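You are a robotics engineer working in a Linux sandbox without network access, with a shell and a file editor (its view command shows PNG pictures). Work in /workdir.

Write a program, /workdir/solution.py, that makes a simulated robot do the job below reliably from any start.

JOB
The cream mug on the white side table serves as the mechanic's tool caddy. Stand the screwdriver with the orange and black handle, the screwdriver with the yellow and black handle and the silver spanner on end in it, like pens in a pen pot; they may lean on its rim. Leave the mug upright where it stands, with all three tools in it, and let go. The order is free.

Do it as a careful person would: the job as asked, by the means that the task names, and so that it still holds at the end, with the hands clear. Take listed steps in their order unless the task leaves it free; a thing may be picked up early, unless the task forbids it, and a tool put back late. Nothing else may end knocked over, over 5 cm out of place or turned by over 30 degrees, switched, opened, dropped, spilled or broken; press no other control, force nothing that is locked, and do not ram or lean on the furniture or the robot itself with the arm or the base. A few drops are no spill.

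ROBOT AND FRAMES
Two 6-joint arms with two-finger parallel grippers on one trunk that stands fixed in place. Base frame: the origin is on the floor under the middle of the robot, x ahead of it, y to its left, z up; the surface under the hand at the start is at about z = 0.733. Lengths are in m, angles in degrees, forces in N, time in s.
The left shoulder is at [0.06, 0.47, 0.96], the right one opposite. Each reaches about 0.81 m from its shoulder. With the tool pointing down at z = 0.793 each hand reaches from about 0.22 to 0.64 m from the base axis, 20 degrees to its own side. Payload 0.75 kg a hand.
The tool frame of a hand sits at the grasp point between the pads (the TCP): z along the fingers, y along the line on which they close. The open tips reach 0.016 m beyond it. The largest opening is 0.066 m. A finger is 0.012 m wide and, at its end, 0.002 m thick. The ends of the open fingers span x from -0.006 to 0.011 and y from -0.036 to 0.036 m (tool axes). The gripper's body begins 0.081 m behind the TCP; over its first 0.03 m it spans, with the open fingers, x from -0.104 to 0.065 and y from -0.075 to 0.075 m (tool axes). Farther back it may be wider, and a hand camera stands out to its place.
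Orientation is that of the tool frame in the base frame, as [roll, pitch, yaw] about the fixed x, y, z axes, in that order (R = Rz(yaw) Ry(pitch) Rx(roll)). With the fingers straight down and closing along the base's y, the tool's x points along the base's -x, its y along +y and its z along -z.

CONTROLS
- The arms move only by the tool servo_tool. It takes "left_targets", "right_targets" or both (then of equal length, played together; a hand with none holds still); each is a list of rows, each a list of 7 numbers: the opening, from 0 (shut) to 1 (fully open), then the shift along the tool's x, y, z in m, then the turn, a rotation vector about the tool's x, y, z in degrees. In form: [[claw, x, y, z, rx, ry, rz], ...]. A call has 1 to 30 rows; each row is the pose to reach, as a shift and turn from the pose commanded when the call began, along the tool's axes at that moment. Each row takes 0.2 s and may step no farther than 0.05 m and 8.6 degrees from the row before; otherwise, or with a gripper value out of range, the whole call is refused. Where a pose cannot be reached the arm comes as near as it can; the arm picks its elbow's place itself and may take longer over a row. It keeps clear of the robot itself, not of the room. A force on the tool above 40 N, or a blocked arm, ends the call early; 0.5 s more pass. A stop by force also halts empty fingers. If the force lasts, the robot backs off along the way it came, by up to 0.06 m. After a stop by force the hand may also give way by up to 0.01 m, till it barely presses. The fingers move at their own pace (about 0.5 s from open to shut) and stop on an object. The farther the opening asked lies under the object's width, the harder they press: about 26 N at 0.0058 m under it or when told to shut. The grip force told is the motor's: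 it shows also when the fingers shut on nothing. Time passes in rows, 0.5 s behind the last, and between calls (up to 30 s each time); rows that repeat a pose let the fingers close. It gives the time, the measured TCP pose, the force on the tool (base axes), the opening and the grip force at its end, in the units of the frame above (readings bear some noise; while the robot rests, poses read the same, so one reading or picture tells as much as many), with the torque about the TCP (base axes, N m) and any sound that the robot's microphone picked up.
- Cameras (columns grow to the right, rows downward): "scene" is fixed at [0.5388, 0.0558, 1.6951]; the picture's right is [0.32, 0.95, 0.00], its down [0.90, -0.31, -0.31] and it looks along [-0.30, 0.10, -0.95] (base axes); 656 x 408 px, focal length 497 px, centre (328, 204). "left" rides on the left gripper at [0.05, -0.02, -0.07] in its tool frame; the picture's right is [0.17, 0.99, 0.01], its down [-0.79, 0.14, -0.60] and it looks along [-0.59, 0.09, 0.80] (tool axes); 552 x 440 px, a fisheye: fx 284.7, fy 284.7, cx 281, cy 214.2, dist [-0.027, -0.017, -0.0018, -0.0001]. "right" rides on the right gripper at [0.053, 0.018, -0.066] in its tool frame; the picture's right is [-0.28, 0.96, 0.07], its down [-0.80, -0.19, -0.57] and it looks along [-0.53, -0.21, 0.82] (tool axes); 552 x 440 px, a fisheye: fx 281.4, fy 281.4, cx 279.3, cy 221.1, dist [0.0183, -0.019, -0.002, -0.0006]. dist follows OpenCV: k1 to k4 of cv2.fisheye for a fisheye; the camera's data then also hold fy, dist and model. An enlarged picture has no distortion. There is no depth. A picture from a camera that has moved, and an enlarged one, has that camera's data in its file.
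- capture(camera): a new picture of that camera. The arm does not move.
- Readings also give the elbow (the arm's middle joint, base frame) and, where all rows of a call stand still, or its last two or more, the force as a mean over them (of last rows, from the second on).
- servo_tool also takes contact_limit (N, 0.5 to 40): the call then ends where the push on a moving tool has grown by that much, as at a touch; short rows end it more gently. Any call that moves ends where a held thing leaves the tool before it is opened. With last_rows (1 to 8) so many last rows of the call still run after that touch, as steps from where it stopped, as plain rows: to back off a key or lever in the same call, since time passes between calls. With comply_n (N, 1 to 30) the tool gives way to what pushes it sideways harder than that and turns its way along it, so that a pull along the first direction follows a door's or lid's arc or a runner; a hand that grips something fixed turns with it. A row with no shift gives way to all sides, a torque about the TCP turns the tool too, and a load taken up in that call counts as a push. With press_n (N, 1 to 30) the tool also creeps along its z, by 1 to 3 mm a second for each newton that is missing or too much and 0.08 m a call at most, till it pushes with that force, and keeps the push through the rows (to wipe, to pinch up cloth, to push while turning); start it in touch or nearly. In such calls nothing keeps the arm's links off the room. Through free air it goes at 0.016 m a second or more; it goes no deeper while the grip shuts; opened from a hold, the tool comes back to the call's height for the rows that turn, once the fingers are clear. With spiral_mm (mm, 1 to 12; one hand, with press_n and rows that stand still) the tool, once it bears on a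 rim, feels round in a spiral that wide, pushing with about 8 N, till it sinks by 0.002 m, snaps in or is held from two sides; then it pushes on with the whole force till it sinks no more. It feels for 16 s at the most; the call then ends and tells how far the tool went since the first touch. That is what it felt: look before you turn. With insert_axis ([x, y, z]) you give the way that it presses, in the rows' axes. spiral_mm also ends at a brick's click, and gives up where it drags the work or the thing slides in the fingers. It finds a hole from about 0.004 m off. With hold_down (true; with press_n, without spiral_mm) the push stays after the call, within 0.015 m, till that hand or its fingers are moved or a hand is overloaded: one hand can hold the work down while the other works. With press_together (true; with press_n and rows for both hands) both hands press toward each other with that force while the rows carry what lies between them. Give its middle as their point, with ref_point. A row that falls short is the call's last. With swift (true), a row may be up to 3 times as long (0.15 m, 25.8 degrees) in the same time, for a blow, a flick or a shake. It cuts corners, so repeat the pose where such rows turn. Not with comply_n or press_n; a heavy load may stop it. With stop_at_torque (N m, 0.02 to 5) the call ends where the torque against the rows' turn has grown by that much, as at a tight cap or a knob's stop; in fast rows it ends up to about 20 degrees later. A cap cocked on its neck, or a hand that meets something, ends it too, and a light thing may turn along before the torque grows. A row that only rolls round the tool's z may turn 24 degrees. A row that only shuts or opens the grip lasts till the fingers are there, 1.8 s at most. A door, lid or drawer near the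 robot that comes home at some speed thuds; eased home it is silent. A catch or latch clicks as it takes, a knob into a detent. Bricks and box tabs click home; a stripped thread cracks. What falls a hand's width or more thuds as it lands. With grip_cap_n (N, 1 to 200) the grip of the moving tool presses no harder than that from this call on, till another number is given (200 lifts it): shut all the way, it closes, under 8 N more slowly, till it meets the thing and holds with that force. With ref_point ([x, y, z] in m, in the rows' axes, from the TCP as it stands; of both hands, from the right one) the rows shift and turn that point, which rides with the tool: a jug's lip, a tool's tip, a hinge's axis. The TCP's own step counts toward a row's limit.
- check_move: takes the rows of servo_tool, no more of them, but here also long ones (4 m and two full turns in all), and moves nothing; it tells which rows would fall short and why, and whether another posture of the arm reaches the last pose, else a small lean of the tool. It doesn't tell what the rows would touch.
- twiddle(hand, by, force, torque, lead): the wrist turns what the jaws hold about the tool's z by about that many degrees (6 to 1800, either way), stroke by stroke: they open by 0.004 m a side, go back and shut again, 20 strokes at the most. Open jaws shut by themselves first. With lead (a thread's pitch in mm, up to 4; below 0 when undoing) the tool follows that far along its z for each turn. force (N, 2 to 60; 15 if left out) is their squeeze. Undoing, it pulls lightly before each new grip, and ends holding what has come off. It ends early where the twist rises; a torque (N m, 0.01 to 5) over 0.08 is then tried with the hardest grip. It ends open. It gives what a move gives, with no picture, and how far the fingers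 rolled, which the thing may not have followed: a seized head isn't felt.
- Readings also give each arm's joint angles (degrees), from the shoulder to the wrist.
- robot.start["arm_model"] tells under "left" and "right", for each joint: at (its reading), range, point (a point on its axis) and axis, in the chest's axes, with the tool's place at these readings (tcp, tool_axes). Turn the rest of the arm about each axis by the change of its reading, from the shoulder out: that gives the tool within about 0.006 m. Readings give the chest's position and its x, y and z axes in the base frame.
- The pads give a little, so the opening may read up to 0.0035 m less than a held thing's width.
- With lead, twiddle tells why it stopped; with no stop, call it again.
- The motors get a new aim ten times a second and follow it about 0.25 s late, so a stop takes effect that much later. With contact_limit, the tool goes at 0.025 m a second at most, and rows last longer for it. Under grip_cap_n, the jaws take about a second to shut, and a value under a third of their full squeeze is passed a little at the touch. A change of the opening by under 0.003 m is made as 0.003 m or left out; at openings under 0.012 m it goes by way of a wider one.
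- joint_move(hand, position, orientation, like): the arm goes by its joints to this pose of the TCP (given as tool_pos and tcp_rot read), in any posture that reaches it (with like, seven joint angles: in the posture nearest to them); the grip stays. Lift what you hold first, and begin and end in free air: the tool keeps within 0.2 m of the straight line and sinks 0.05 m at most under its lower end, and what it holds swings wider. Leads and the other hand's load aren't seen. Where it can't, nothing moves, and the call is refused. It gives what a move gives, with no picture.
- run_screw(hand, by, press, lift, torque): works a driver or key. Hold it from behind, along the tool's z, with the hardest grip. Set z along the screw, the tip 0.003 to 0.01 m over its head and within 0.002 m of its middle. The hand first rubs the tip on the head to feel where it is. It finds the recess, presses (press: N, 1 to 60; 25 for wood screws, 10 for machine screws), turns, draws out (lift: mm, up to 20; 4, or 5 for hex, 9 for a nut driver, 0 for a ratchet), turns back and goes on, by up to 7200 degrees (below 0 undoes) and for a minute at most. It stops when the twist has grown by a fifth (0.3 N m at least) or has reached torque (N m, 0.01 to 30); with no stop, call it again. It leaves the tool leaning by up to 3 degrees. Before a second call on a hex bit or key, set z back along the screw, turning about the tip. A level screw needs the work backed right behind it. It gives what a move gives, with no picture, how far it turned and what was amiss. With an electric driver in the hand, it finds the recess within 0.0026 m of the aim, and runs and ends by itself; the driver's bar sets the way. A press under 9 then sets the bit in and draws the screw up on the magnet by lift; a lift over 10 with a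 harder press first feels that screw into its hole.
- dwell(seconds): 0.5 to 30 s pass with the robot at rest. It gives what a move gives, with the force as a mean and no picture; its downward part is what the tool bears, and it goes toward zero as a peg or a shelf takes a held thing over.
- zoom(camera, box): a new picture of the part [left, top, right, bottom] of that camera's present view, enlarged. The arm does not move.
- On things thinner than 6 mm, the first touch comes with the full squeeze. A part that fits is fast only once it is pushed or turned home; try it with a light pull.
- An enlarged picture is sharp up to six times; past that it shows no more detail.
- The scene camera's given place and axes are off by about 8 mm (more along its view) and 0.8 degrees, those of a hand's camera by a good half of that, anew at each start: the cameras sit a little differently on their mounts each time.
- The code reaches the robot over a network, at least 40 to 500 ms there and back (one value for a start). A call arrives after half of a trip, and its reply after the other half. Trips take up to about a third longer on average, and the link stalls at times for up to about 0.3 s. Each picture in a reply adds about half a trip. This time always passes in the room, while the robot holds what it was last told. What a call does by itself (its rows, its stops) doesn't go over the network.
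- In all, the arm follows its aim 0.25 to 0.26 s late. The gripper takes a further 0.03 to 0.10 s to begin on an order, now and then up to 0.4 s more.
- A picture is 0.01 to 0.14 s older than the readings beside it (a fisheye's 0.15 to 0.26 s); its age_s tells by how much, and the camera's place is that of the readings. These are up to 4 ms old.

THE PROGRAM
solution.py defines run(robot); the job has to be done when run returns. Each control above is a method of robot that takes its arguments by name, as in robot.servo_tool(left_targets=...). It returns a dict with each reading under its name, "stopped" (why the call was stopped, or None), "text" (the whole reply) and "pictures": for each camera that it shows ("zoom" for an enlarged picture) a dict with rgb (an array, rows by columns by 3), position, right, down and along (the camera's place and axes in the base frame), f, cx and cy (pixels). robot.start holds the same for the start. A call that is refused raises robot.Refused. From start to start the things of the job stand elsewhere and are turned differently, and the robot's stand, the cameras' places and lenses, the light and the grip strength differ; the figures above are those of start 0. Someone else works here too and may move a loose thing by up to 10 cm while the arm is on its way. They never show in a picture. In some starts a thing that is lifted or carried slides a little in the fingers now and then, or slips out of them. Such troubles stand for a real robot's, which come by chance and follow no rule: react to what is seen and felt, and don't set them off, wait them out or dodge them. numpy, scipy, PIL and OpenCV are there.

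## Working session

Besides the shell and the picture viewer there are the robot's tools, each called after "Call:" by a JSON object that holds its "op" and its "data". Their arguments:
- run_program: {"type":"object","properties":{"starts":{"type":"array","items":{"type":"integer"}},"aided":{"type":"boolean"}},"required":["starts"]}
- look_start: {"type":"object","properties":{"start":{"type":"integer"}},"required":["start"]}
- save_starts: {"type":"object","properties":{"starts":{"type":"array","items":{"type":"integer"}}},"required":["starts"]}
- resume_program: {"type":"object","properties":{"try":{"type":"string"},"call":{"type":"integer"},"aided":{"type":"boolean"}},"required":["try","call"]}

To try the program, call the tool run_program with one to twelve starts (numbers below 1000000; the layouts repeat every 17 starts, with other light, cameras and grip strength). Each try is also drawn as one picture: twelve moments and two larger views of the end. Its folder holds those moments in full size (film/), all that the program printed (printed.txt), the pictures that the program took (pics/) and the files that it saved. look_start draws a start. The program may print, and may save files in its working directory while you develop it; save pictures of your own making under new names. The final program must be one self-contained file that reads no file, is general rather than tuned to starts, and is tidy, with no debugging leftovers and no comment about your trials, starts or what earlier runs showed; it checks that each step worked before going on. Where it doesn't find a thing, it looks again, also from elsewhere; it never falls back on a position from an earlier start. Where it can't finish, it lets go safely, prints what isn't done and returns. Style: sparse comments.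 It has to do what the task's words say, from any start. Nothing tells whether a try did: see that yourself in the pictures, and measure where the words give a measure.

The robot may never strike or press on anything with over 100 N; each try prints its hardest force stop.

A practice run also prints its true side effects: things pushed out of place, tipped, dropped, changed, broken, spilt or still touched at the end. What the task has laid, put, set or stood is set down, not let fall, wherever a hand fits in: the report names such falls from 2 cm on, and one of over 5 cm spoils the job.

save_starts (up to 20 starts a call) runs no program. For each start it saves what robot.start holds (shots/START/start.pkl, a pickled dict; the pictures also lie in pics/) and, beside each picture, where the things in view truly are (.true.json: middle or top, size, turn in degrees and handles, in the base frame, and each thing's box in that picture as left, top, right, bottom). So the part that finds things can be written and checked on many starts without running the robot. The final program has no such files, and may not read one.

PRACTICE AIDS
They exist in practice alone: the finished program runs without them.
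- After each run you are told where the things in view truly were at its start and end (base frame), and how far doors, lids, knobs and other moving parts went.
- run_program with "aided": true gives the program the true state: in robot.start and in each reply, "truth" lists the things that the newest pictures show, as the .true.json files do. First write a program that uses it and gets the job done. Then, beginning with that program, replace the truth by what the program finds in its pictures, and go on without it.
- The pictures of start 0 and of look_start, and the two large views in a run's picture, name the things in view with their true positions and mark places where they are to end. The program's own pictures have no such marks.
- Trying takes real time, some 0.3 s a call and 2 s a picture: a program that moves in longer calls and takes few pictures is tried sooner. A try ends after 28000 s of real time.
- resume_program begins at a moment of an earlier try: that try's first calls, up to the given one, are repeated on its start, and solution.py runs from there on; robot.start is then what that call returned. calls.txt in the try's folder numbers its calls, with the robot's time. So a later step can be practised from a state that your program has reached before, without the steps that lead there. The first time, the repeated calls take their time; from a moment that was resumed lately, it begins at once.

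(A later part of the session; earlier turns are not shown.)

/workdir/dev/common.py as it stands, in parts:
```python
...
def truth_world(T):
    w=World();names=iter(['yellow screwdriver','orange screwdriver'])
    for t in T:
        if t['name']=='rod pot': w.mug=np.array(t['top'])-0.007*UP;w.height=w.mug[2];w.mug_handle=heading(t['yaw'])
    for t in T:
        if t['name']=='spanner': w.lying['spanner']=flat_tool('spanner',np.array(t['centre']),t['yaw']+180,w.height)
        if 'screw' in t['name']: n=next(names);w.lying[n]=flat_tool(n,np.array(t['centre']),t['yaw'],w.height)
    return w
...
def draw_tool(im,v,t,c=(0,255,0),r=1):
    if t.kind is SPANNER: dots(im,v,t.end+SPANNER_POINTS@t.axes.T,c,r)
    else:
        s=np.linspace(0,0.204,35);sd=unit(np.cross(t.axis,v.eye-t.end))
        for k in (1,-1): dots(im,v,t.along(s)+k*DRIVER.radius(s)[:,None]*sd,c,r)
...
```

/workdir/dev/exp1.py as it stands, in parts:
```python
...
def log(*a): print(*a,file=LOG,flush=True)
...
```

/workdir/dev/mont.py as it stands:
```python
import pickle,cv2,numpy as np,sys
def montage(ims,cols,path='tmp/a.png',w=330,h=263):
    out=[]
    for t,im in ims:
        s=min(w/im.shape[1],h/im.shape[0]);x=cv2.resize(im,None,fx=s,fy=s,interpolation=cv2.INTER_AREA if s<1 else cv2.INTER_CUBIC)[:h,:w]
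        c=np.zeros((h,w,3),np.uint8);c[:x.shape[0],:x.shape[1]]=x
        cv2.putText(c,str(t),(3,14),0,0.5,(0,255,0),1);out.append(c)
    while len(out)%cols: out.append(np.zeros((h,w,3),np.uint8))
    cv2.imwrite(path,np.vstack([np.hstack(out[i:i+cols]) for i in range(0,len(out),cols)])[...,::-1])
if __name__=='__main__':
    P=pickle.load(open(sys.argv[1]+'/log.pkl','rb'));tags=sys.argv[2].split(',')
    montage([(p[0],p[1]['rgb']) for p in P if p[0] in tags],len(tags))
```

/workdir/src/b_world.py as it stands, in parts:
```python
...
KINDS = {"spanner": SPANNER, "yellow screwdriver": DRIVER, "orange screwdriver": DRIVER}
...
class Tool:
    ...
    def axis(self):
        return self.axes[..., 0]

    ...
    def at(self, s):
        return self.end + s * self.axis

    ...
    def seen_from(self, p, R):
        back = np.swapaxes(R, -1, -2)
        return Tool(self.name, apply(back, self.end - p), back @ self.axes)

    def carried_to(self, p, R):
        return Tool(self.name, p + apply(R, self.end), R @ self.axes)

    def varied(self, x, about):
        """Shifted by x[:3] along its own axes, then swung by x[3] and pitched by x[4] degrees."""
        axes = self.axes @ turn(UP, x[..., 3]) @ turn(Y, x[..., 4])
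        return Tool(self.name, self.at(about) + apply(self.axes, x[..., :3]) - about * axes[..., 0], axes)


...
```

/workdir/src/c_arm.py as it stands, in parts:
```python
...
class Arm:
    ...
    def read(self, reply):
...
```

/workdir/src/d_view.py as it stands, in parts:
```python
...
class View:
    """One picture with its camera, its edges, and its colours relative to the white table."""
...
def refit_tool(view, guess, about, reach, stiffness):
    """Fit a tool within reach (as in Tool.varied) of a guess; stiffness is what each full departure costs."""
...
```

```bash
cd /workdir && python dev/mont.py runs/005_start4 hover,low,lifted,pre,in && cat runs/005_start4/log.txt | head -90 && ls runs/005_start4 runs/005_start4/film
```

```text
== spanner 10 0 [ -7.  25. 125.  10.  22. -31.]
hover err mm [ 0.4 -0.8  0.5] dq [-0.1 -0.1  0.1  0.2 -0.2  0. ] lag [ 0.1  0.1 -0.2 -0.2  0.3  0.3] F [3.9, 0.5, 5.3] w 0.066 t 10.6 None
low err mm [1.2 1.4 0.3] dq [ 0.3  0.  -0.1  0.  -0.1  0.4] lag [ 0.1  0.2 -0.4 -0.4  0.4  0.7] F [5.7, -1.6, 6.3] w 0.066 t 12.5 None
down0.012 err mm [1.  1.1 0.8] dq [ 0.4 -0.2  0.  -0.5 -0.1  1.1] lag [ 0.6  0.  -0.3 -0.9  0.4  1.4] F [5.9, -0.1, 6.0] w 0.04 t 16.4 None
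down0.006 err mm [0.7 0.2 0.2] dq [ 0.2 -0.1  0.  -0.4 -0.2  0.7] lag [ 0.4  0.1 -0.2 -0.8  0.3  1. ] F [4.8, 0.7, 4.9] w 0.04 t 17.6 None
down0 err mm [0.6 0.1 0.8] dq [ 0.1 -0.1  0.1 -0.4 -0.1  0.8] lag [ 0.3  0.1 -0.2 -0.8  0.4  1.1] F [3.6, -0.3, 6.7] w 0.0398 t 18.8 None
down-0.005 err mm [ 1.  -0.1  5.5] dq [ 0.1 -0.9  0.1 -0.5  0.5  1.2] lag [ 0.3 -0.7 -0.1 -0.9  1.   1.5] F [-4.7, 1.9, 23.2] w 0.0394 t 19.8 None
tcp height 0.01649999999999996
closed 0.014 31.4 0.01649999999999996
lift err mm [-0.8 -1.1 -2.6] dq [-0.   0.3  0.1 -0.6 -0.3  0.2] lag [-0.2  2.1  1.1 -0.2 -0.8 -0.1] F [-3.1, -0.6, -11.2] w 0.014 t 25.0 None
az (25, -110) [-10.  14. 138. -65.  64. -30.]
None
pre err mm [1.6 1.  0.5] dq [ 0.1 -0.4 -0.1  0.5 -0.3 -0.2] lag [-0.1 -0.2 -0.4  0.9  0.2 -0.5] F [2.7, -0.7, 6.1] w 0.014 t 31.0 None
pre mug [0.273 0.28  0.744]
     spanner [-0.029 -0.051  0.177] -100.0 63 [0.097 0.257] [-0.03  -0.051  0.177] [0.174, 0.03, 0.009]
     mug [-0.002 -0.018  0.04 ] -95.0 0 [-0.007  0.088] [-0.006 -0.071  0.048] [0.116, 0.078, 0.095]
believed centre [-0.0185 -0.0551  0.192 ]
in0.09 err mm [ 1.2  1.8 -1.7] dq [ 0.3 -0.1  0.2  0.2 -0.5  0.4] lag [ 0.1  0.1 -0.1  0.6 -0.   0.1] F [3.0, -2.0, 6.0] w 0.014 t 33.4 None
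in0.06 err mm [-0.4  0.2 -0.5] dq [-0.1 -0.4  0.4 -0.1 -0.6  0.1] lag [-0.3 -0.2  0.1  0.3 -0.1 -0.2] F [3.8, -0.6, 5.2] w 0.014 t 34.9 None
in0.03 err mm [1.4 0.2 0.7] dq [-0.1 -0.4 -0.   0.  -0.4 -0. ] lag [-0.3 -0.2 -0.3  0.4  0.1 -0.3] F [4.1, -0.8, 6.1] w 0.014 t 36.5 None
in0.01 err mm [1.8 0.2 1.6] dq [ 0.1 -0.6  0.2 -0.4 -0.3  0.4] lag [-0.1 -0.4 -0.1 -0.   0.2  0.1] F [4.1, -2.5, 8.4] w 0.014 t 37.9 None
in0 err mm [ 2.7 -0.9  2. ] dq [-0.  -0.3 -0.3 -0.   0.1  0.2] lag [-0.2 -0.1  0.7 -0.4  0.6 -0.1] F [-11.2, -1.0, 9.2] w 0.014 t 39.1 None
in mug [0.274 0.289 0.744]
     spanner [-0.017 -0.017  0.076] -104.0 58 [-0.001  0.152] [-0.017 -0.017  0.076] [0.174, 0.03, 0.009]
     mug [-0.002 -0.018  0.04 ] -97.0 0 [-0.007  0.088] [-0.009 -0.071  0.048] [0.116, 0.078, 0.095]
believed centre [-0.0014 -0.0133  0.0831]
back err mm [ 0.5 -0.2 -0.8] dq [-0.2  0.3 -0.3  0.2  0.1  0. ] lag [-0.4  1.8  0.7 -0.2 -0.4  0.3] F [-4.2, -1.9, -9.3] w 0.0656 t 45.2 None
after mug [0.274 0.289 0.744]
     spanner [-0.014 -0.019  0.074] -103.0 57 [-0.002  0.15 ] [-0.015 -0.019  0.075] [0.174, 0.03, 0.009]
== yellow screwdriver 10 0 [-55.  38.  96. -10.  53. 133.]
hover err mm [-0.1  0.1  1.1] dq [-0.  -0.2 -0.   0.2  0.1  0.1] lag [ 0.2  0.  -0.3 -0.2  0.6 -0.2] F [2.5, -4.2, 4.5] w 0.0656 t 61.0 None
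low err mm [-0.9 -0.6  0.4] dq [-0.1 -0.1  0.1 -0.  -0.1  0.4] lag [ 0.1  0.1 -0.2  0.4  0.4  0.1] F [2.9, -4.5, 5.5] w 0.0656 t 62.8 None
down0.012 err mm [ 1.2  2.8 -1.9] dq [ 0.2  0.1  0.4  0.6 -0.4 -0.2] lag [-0.   0.3  0.1  0.2  0.1  0.1] F [-0.2, 1.3, 5.6] w 0.0616 t 66.5 None
down0.006 err mm [ 1.3 -2.  -0.5] dq [ 0.1  0.3 -0.4 -0.1 -0.1  0.2] lag [ 0.3  0.5  0.6  0.3  0.4 -0.1] F [-8.2, 11.8, 5.2] w 0.0616 t 67.9 None
down0 err mm [-0.5 -1.6  0.9] dq [-0.1 -0.3  0.2 -0.1 -0.5  0.1] lag [ 0.1 -0.1 -0.1  0.1 -0.  -0. ] F [7.4, -6.9, 8.5] w 0.0612 t 69.2 None
down-0.005 err mm [-0.2 -2.   5.9] dq [-0.  -0.8 -0.  -0.1  0.3  0.5] lag [-0.2 -0.6  1.   0.   0.2  0.4] F [-13.7, 18.3, 13.5] w 0.0608 t 70.4 None
tcp height 0.02090000000000003
closed 0.0326 32.8 0.02080000000000004
lift err mm [3.9 0.5 0.2] dq [ 0.5  0.2 -0.5  0.1  0.2  0.4] lag [ 0.2  2.5  0.5 -0.3 -0.3  0.7] F [-1.7, 1.7, -10.5] w 0.0316 t 75.9 None
az (np.float64(16.70203133561502), -120) [ -9.  29. 117. -60.  92. -52.]
None
pre err mm [ 0.1  1.1 -2.5] dq [ 0.  -0.1  0.1  0.6 -0.5  0.1] lag [-0.2  0.1 -0.2  0.2  0.  -0.2] F [4.8, -0.9, 5.2] w 0.0316 t 88.7 None
pre mug [0.274 0.289 0.744]
     cross screwdriver [ 0.019 -0.076  0.194] -164.0 112 [0.097 0.29 ] [ 0.05  -0.067  0.24 ] [0.204, 0.034, 0.031]
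     spanner [-0.014 -0.019  0.074] -103.0 57 [-0.002  0.15 ] [-0.015 -0.019  0.075] [0.174, 0.03, 0.009]
     mug [-0.002 -0.018  0.04 ] -97.0 0 [-0.007  0.088] [-0.009 -0.071  0.048] [0.116, 0.078, 0.095]
believed centre [ 0.0469 -0.0448  0.2028]
in0.09 err mm [ 0.7  0.4 -2.9] dq [ 0.   0.   0.1  0.5 -0.6  0.1] lag [-0.2  0.2 -0.2  0.1 -0.1 -0.2] F [4.4, -1.9, 4.9] w 0.0316 t 91.1 None
in0.06 err mm [-0.5  0.8 -2. ] dq [ 0.1 -0.2  0.3  0.5 -0.6  0.1] lag [-0.1 -0.  -0.   0.1 -0.1 -0.2] F [4.9, -2.1, 4.2] w 0.0316 t 92.7 None
in0.03 err mm [ 0.4  1.4 -2.7] dq [ 0.1  0.  -0.   0.6 -0.5  0.4] lag [-0.1  0.2 -0.3  0.2 -0.   0.1] F [4.5, -1.0, 4.5] w 0.0316 t 94.3 None
in0.01 err mm [ 0.7  0.7 -1.6] dq [ 0.1 -0.1  0.   0.3 -0.5  0.4] lag [-0.1  0.1 -0.3 -0.1 -0.   0.1] F [5.3, -1.9, 4.3] w 0.0316 t 95.7 None
in0 err mm [ 1.1 -0.8  0.4] dq [-0.1 -0.3 -0.  -0.  -0.4  0.2] lag [-0.3 -0.1 -0.3 -0.1  0.1 -0.1] F [6.6, -1.4, 7.0] w 0.0316 t 96.8 None
in mug [0.274 0.289 0.744]
     cross screwdriver [-0.016 -0.043  0.091] -164.0 114 [-0.005  0.187] [ 0.016 -0.034  0.137] [0.204, 0.034, 0.031]
     spanner [-0.014 -0.015  0.072] -128.0 54 [-0.001  0.146] [-0.015 -0.015  0.073] [0.174, 0.03, 0.009]
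     mug [-0.002 -0.018  0.04 ] -97.0 0 [-0.007  0.088] [-0.009 -0.071  0.048] [0.116, 0.078, 0.095]
believed centre [ 0.0152 -0.014   0.0951]
back err mm [-0.7  1.   1.7] dq [ 0.1 -0.6  0.1  0.4 -0.  -0.3] lag [-0.1 -0.4  1.1  0.  -0.5  0. ] F [-13.8, -1.2, 4.1] w 0.0656 t 102.7 None
after mug [0.274 0.289 0.744]
     cross screwdriver [-0.045 -0.056  0.062] -164.0 125 [-0.027  0.151] [-0.008 -0.046  0.103] [0.204, 0.034, 0.031]
     spanner [-0.015 -0.015  0.073] -129.0 54 [-0.001  0.146] [-0.016 -0.015  0.073] [0.174, 0.03, 0.009]
== orange screwdriver 10 0 [-49.  40.  90.  -8.  41.  36.]
hover err mm [-1.5  0.2 -0.1] dq [-0.  -0.1  0.3 -0.1 -0.1  0.4] lag [ 0.2  0.1 -0.   0.1  0.4  0.1] F [4.2, -3.2, 6.5] w 0.0656 t 115.2 None
low err mm [-1.3 -0.1  0.8] dq [-0.1 -0.2  0.3 -0.1  0.   0.1] lag [ 0.1  0.  -0.   0.3  0.5 -0.2] F [4.2, -3.5, 5.4] w 0.0656 t 117.0 None
touch err mm [-1.5 -0.9 25.4] dq [-0.  -3.3  0.4 -0.   3.   0.1] lag [0. 0. 0. 0. 0. 0.] F [0.9, -0.6, 1.3] w 0.0596 t 121.5 stopped in row 7 (left hand): the force on the tool changed by as much as was asked; the commanded pose now lies on the row's line, as far along as the tool got
tcp height 0.020399999999999974
closed 0.0312 32.1 0.020600000000000063
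lift err mm [ 0.7  0.1 11.4] dq [-0.  -1.7  0.5  0.4 -0.1 -0.8] lag [-0.   0.8  1.5  0.  -0.6 -0.5] F [-1.2, 3.2, -9.6] w 0.0312 t 127.0 None
az (np.float64(2.7661320499369175), -100) [  1.  14. 155. -82.  76.  12.]
None
pre err mm [-4.1 -1.4  1.3] dq [-0.5 -1.8  0.9 -0.8 -0.5  0.5] lag [-0.7 -1.6  0.6 -1.2  0.   0.2] F [3.0, 0.6, 6.6] w 0.0312 t 137.0 None
pre mug [0.274 0.289 0.744]
     cross screwdriver [-0.045 -0.056  0.062] -164.0 125 [-0.027  0.151] [-0.008 -0.046  0.103] [0.204, 0.034, 0.031]
     cross screwdriver [-0.09  -0.011  0.195] 19.0 80 [0.091 0.299] [-0.107 -0.018  0.249] [0.204, 0.034, 0.031]
     spanner [-0.015 -0.015  0.073] -129.0 54 [-0.001  0.146] [-0.016 -0.015  0.073] [0.174, 0.03, 0.009]
     mug [-0.002 -0.018  0.04 ] -97.0 0 [-0.007  0.088] [-0.009 -0.071  0.048] [0.116, 0.078, 0.095]
believed centre [-0.0683 -0.0073  0.2072]
in0.09 err mm [ 0.4 -1.1  6.1] dq [-0.1 -2.1  0.4 -1.2 -0.   0.6] lag [-0.3 -1.9  1.4 -0.8  0.5  0.3] F [-8.2, 0.5, 1.8] w 0.0312 t 139.6 None
in0.06 err mm [-0.1 -1.9  4.7] dq [-0.3 -1.7  0.7 -1.4 -0.1  0.4] lag [-0.5 -1.5  1.7 -1.   0.4  0.1] F [-11.4, -2.2, 2.6] w 0.0312 t 141.3 None
in0.03 err mm [ 1.7 -1.2  4.7] dq [-0.2 -1.   0.1 -0.9  0.4  0.1] lag [-0.4 -0.8  1.1 -0.5  0.9 -0.2] F [-10.7, -1.2, 5.0] w 0.0312 t 143.1 None
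in0.01 err mm [ 2.1 -1.2  5. ] dq [-0.1 -1.   0.4 -1.3  0.4  0.9] lag [-0.3 -0.8  1.4 -0.9  0.9  0.6] F [-9.3, -1.5, 6.0] w 0.0312 t 144.6 None
in0 err mm [ 0.5 -1.1  3.1] dq [-0.2 -0.8  0.3 -0.8  0.2  1.3] lag [-0.4 -0.6  1.3 -1.2  0.7  1. ] F [-9.1, 1.8, 7.0] w 0.0312 t 145.8 None
in mug [0.29  0.292 0.744]
     cross screwdriver [-0.056 -0.058  0.057] -165.0 127 [-0.028  0.143] [-0.016 -0.048  0.096] [0.204, 0.034, 0.031]
     cross screwdriver [-0.061 -0.016  0.093] 7.0 83 [-0.011  0.197] [-0.078 -0.018  0.147] [0.204, 0.034, 0.031]
     spanner [-0.015 -0.014  0.073] -131.0 54 [-0.001  0.146] [-0.016 -0.013  0.073] [0.174, 0.03, 0.009]
     mug [-0.002 -0.017  0.04 ] -99.0 0 [-0.007  0.088] [-0.01  -0.07   0.048] [0.116, 0.078, 0.095]
believed centre [-0.0169 -0.003   0.0986]
back err mm [ 0.5 -0.4  4.4] dq [ 0.3 -0.4  0.1 -0.3  1.1  1. ] lag [ 0.1  0.7  1.1 -0.7  0.6  1.3] F [-4.5, -2.9, -9.8] w 0.0658 t 151.5 None
after mug [0.292 0.293 0.744]
runs/005_start4:
calls.txt
film
film.png
log.pkl
log.txt
pics
printed.txt
solution.py

runs/005_start4/film:
00_0s.png
01_5s.png
02_16s.png
03_35s.png
04_50s.png
05_63s.png
06_73s.png
07_89s.png
08_101s.png
09_122s.png
10_143s.png
11_157s.png
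```

View /workdir/tmp/a.png

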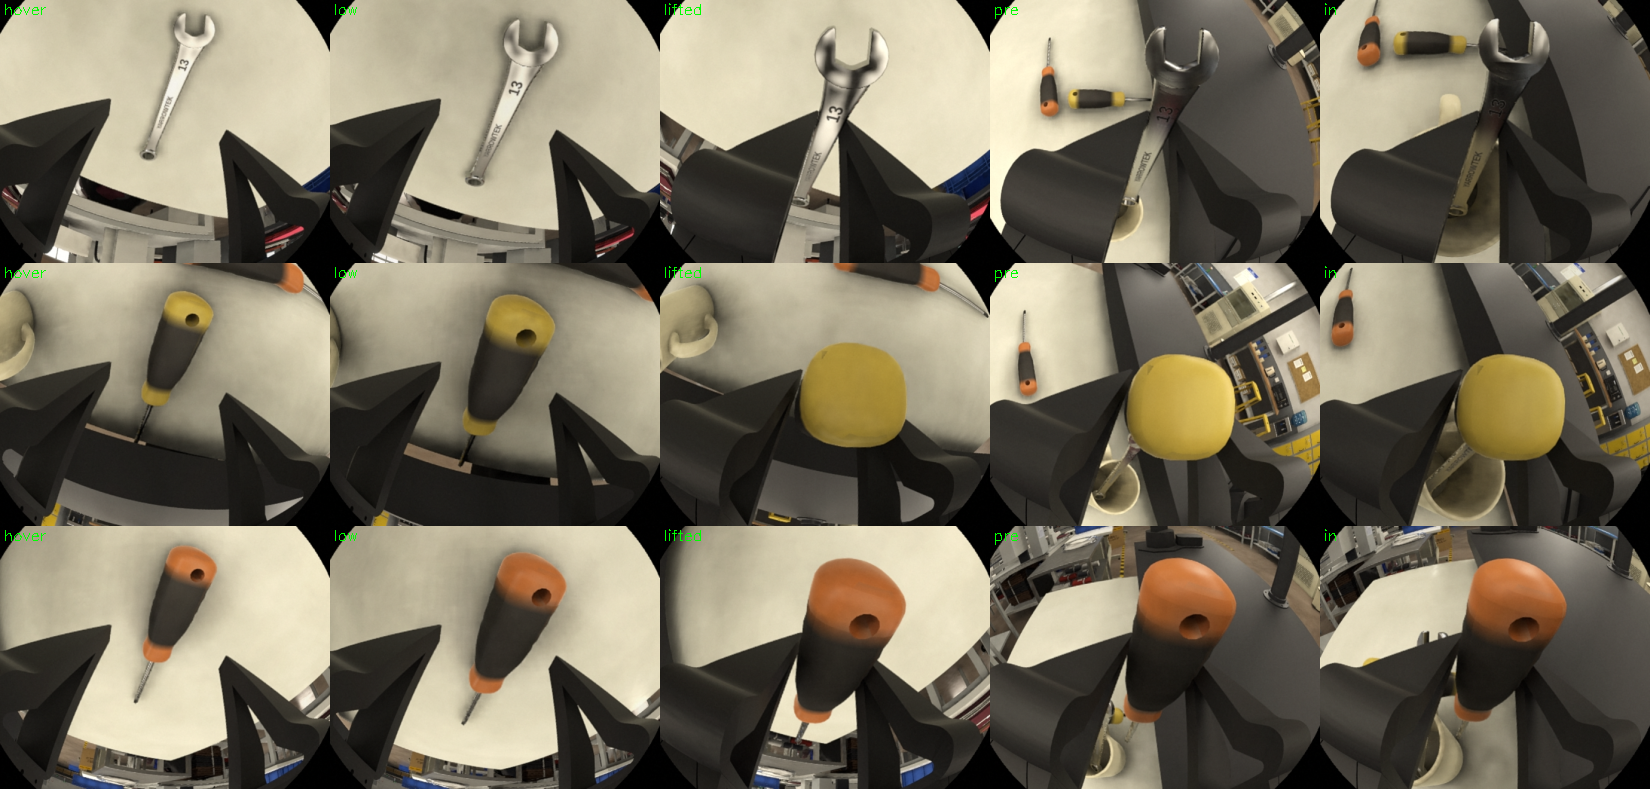

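View /workdir/start0/pics/000_scene.png

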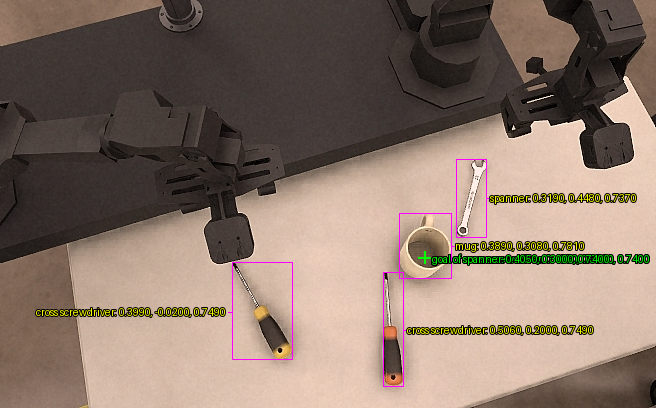

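```bash
cd /workdir && python - <<'E'
import sys;sys.path.insert(0,'dev')
from mont import *
ims=[]
for r in ('005_start4','005_start9'):
    P=pickle.load(open(f'runs/{r}/log.pkl','rb'))
    ims+=[(p[0],p[1]['rgb']) for p in P if p[0] in ('zpre','zafter')]
montage(ims,4,w=400,h=300)
E
ls shots/4 shots/4/pics; python - <<'E'
import sys;sys.path.insert(0,'/workdir/dev')
from mont import *
import os;os.chdir('/workdir')
montage([(i,pickle.load(open(f'shots/{i}/start.pkl','rb'))['pictures']['scene']['rgb']) for i in range(17)],4,'tmp/b.png',w=440,h=274)
E
```

```text
shots/4:
pics
start.pkl

shots/4/pics:
000_left.json
000_left.png
000_left.true.json
000_right.json
000_right.png
000_right.true.json
000_scene.json
000_scene.png
000_scene.true.json
```

View /workdir/tmp/a.png

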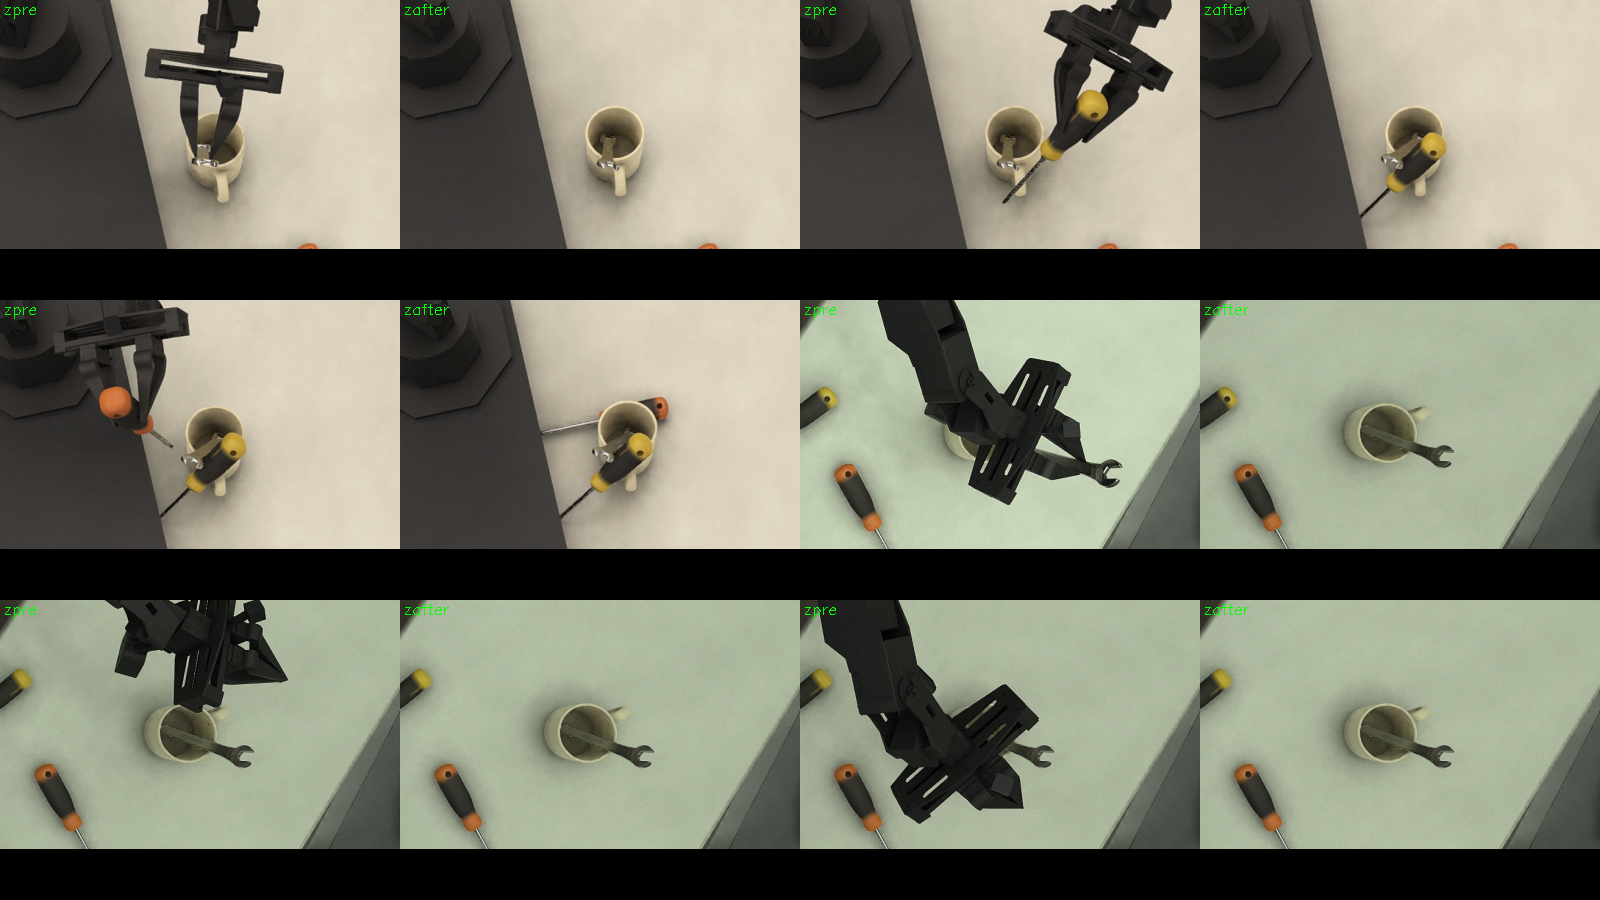

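View /workdir/tmp/b.png

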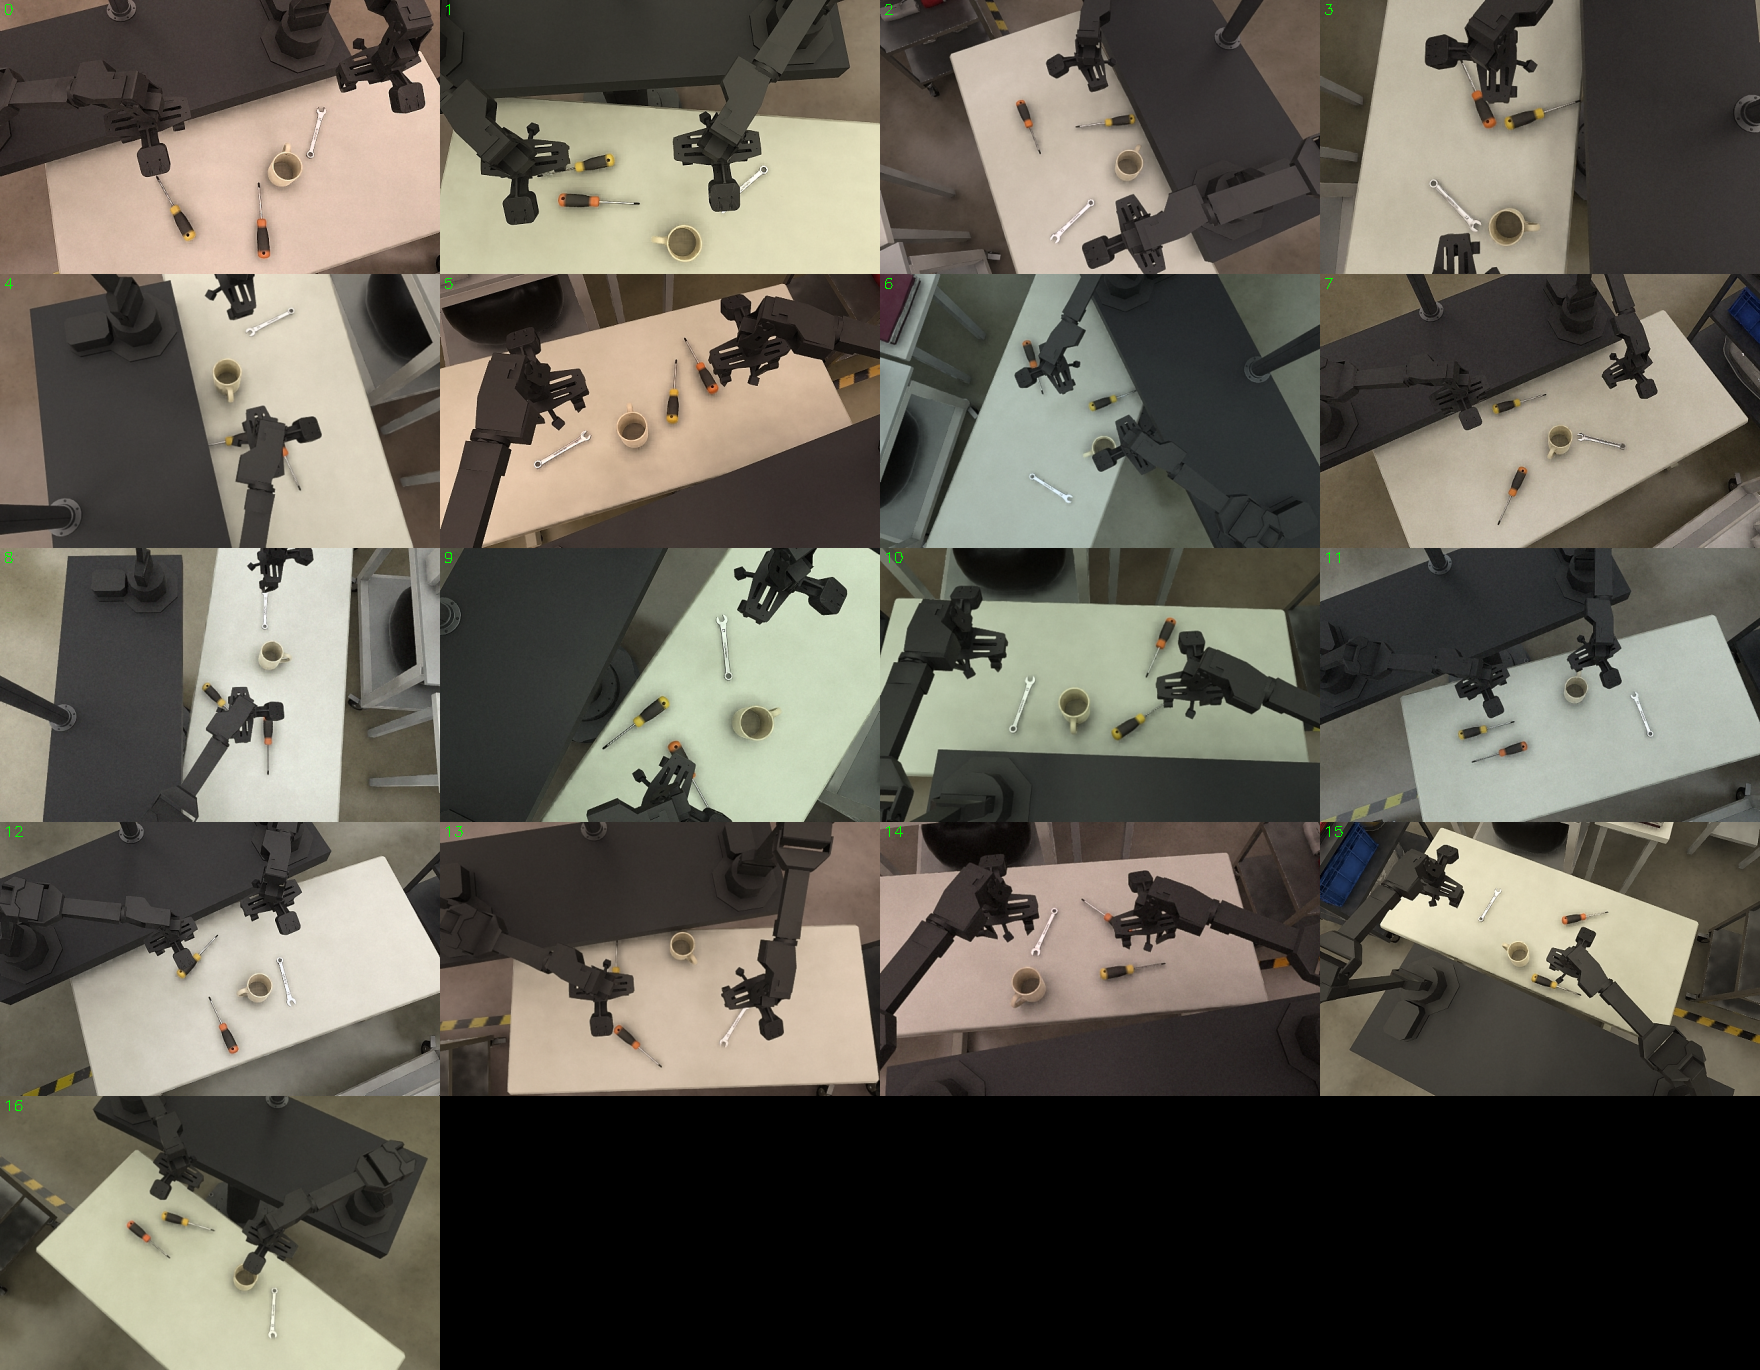

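```bash
cd /workdir && cat > dev/t_hand.py <<'E'
exec(open('/workdir/dev/common.py').read())
ims=[]
for r in sys.argv[1:]:
    P=pickle.load(open(f'runs/{r}/log.pkl','rb'))
    w=truth_world(P[0][5]);names=iter(KINDS)
    for tag,pic,p,R,width,T in P:
        t0=time.time()
        if tag=='hover':
            n=next(names);t=w.lying[n].varied(np.array([0.02,0.02,0,3,0]),0.05);v=View(pic);white=v.white
            t,sc=refit_tool(v,t,0.05,np.array([0.045,0.045,0.02,10,7]),np.array([0.02,0.02,0.03,0.02,0.05]))
        elif tag in('low','closed'):
            v=View(pic,white);t,sc=refit_tool(v,t,0.05,np.array([0.01,0.01,0.01,5,5]),np.array([0.02,0.02,0.02,0.02,0.03]));held=t.seen_from(p,R)
        elif tag in('lifted','pre','in'):
            v=View(pic,white);t,sc=refit_tool(v,held.carried_to(p,R),0.05,np.array([0.015,0.004,0.008,3,12]),np.array([0.02,0.02,0.02,0.02,0.03]))
        else: continue
        h=t.seen_from(p,R)
        print(r,n[:6],tag.ljust(7),'%.2f'%sc,(h.at(0.05)*1000).round(1),h.axis.round(3),'tip',(h.tip*1000).round(1),'world',(t.at(0.05)*1000).round(1),'%.2fs'%(time.time()-t0))
        im=pic['rgb'].copy();draw_tool(im,v,t,r=2);ims.append((tag,im))
montage(ims,6,w=300,h=240)
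E
python dev/t_hand.py 005_start4 005_start9
```

```text
005_start4 spanne hover   0.64 [21.4  3.4 73.1] [-0.983 -0.007  0.186] tip [-100.4    2.5   96.1] world [415.9 440.1 737.8] 0.15s
005_start4 spanne low     0.72 [14.1  3.1 37.7] [-0.983 -0.003  0.184] tip [-107.8    2.7   60.6] world [417.6 442.2 738.7] 0.15s
005_start4 spanne closed  0.69 [ 6.4 -2.2 13.4] [-0.979  0.028  0.202] tip [-115.     1.3   38.4] world [425.1 431.  739.2] 0.13s
005_start4 spanne lifted  0.70 [ 6.9 -2.5 12.4] [-0.981  0.03   0.193] tip [-114.8    1.2   36.3] world [419.4 434.9 837.1] 0.13s
005_start4 spanne pre     0.64 [ 5.4 -2.6 13.8] [-0.983  0.021  0.184] tip [-116.5    0.    36.7] world [251.6 210.2 964.6] 0.13s
005_start4 spanne in      0.68 [10.  -2.6 12. ] [-0.996  0.019  0.085] tip [-113.5   -0.3   22.5] world [268.3 251.3 860.7] 0.13s
005_start4 yellow hover   0.84 [ 5.6 -0.4 65.5] [-0.979 -0.03   0.204] tip [-145.1   -5.    96.8] world [275.2 104.8 752.6] 0.18s
005_start4 yellow low     0.80 [ 2.4 -2.1 28.9] [-0.984 -0.025  0.176] tip [-149.1   -5.9   56. ] world [277.6 105.6 753.5] 0.19s
005_start4 yellow closed  0.79 [-2.1 -2.3  2.9] [-0.97  -0.103  0.218] tip [-151.5  -18.2   36.6] world [279.4 101.6 755.2] 0.19s
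005_start4 yellow lifted  0.44 [-9.3 -4.1 -3. ] [-0.901 -0.153  0.407] tip [-148.   -27.7   59.6] world [276.4 109.  861.8] 0.19s
005_start4 yellow pre     0.41 [-16.9  -5.2  -0.8] [-0.936 -0.142  0.323] tip [-161.   -27.    48.9] world [339.8 229.4 982.3] 0.18s
005_start4 yellow in      0.46 [-16.   -5.5  -7.5] [-0.957 -0.172  0.233] tip [-163.4  -32.    28.5] world [311.9 265.2 877.1] 0.18s
005_start4 orange hover   0.85 [11.7  0.5 64.3] [-0.978 -0.039  0.203] tip [-138.9   -5.5   95.5] world [368.3  81.8 751.5] 0.17s
005_start4 orange low     0.81 [ 6.6  2.1 28.3] [-0.967 -0.02   0.253] tip [-142.3   -0.9   67.4] world [369.9  83.  753.7] 0.18s
005_start4 orange closed  0.82 [ 2.2 -0.9  2.6] [-0.968  0.045  0.246] tip [-146.8    6.    40.5] world [367.3  81.7 754.7] 0.19s
005_start4 orange lifted  0.83 [ 2.1 -0.6  4. ] [-0.98   0.044  0.195] tip [-148.8    6.2   34.1] world [369.3  82.5 864.1] 0.17s
005_start4 orange pre     0.82 [ 2.2 -1.2  3.7] [-0.974  0.04   0.224] tip [-147.8    5.    38.2] world [ 183.   272.3 1002.5] 0.17s
005_start4 orange in      0.83 [ 2.1 -1.1  2.4] [-0.959  0.046  0.281] tip [-145.6    6.    45.6] world [234.4 278.  893.9] 0.17s
005_start9 spanne hover   0.58 [21.1  1.3 67.2] [-0.989  0.026  0.145] tip [-101.6    4.5   85.2] world [397.  280.5 734.7] 0.13s
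005_start9 spanne low     0.69 [14.   1.4 33.8] [-0.988  0.027  0.154] tip [-108.5    4.8   52.8] world [398.1 281.  735.1] 0.13s
005_start9 spanne closed  0.68 [12.6  4.   9.4] [-0.988  0.04   0.147] tip [-110.     8.9   27.5] world [398.3 282.8 735. ] 0.13s
005_start9 spanne lifted  0.50 [10.6  0.9 14.6] [-0.984  0.038  0.176] tip [-111.4    5.6   36.4] world [401.6 279.6 835.7] 0.12s
005_start9 spanne pre     0.53 [12.2  0.2 13.8] [-0.947  0.078  0.313] tip [-105.1    9.9   52.6] world [625.7  92.2 971.2] 0.12s
005_start9 spanne in      0.53 [12.4  0.1 12.6] [-0.956  0.068  0.286] tip [-106.1    8.6   48.1] world [582.   92.7 861.7] 0.13s
005_start9 yellow hover   0.84 [13.1 -7.3 69.2] [-0.978  0.014  0.209] tip [-137.5   -5.2  101.3] world [319.5  19.9 743.2] 0.18s
005_start9 yellow low     0.81 [ 6.7 -2.9 33. ] [-0.978  0.023  0.209] tip [-143.9    0.7   65.2] world [320.5  20.  743.8] 0.18s
005_start9 yellow closed  0.70 [ 8.2 -1.1 20.4] [-0.956 -0.092  0.279] tip [-139.   -15.2   63.3] world [328.2  15.7 746.6] 0.18s
005_start9 yellow lifted  0.19 [-2.1 -4.  21.3] [-0.944 -0.085  0.318] tip [-147.5  -17.1   70.4] world [321.5  10.9 816. ] 0.19s
005_start9 yellow pre     0.23 [ 5.7  0.8 19.1] [-0.962 -0.091  0.259] tip [-142.4  -13.3   59. ] world [ 580.5  172.8 1003.3] 0.18s
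005_start9 yellow in      0.20 [ 4.5  1.6 14.6] [-0.94  -0.072  0.334] tip [-140.3   -9.6   65.9] world [559.9 125.3 897.3] 0.18s
005_start9 orange hover   0.81 [29.6 20.2 69.2] [-0.915  0.016  0.404] tip [-111.2   22.6  131.5] world [439.  -55.9 742.2] 0.18s
005_start9 orange low     0.77 [17.9 15.8 35.4] [-0.895  0.046  0.444] tip [-119.9   22.9  103.7] world [439.  -55.2 744.1] 0.18s
005_start9 orange closed  0.58 [15.6 14.8 32.1] [-0.896  0.051  0.442] tip [-122.3   22.8  100.1] world [438.8 -54.9 744.8] 0.17s
005_start9 orange lifted  0.20 [10.2 15.6 32.7] [-0.835  0.118  0.537] tip [-118.4   33.8  115.4] world [447.1 -55.4 831.6] 0.18s
005_start9 orange pre     0.19 [23.6 12.7 23. ] [-0.944  0.023  0.33 ] tip [-121.7   16.3   73.8] world [ 575.7    2.4 1018.1] 0.18s
005_start9 orange in      0.14 [ 1.4 14.6 34. ] [-0.911  0.024  0.412] tip [-138.8   18.3   97.4] world [555.9  46.8 881.6] 0.17s
```

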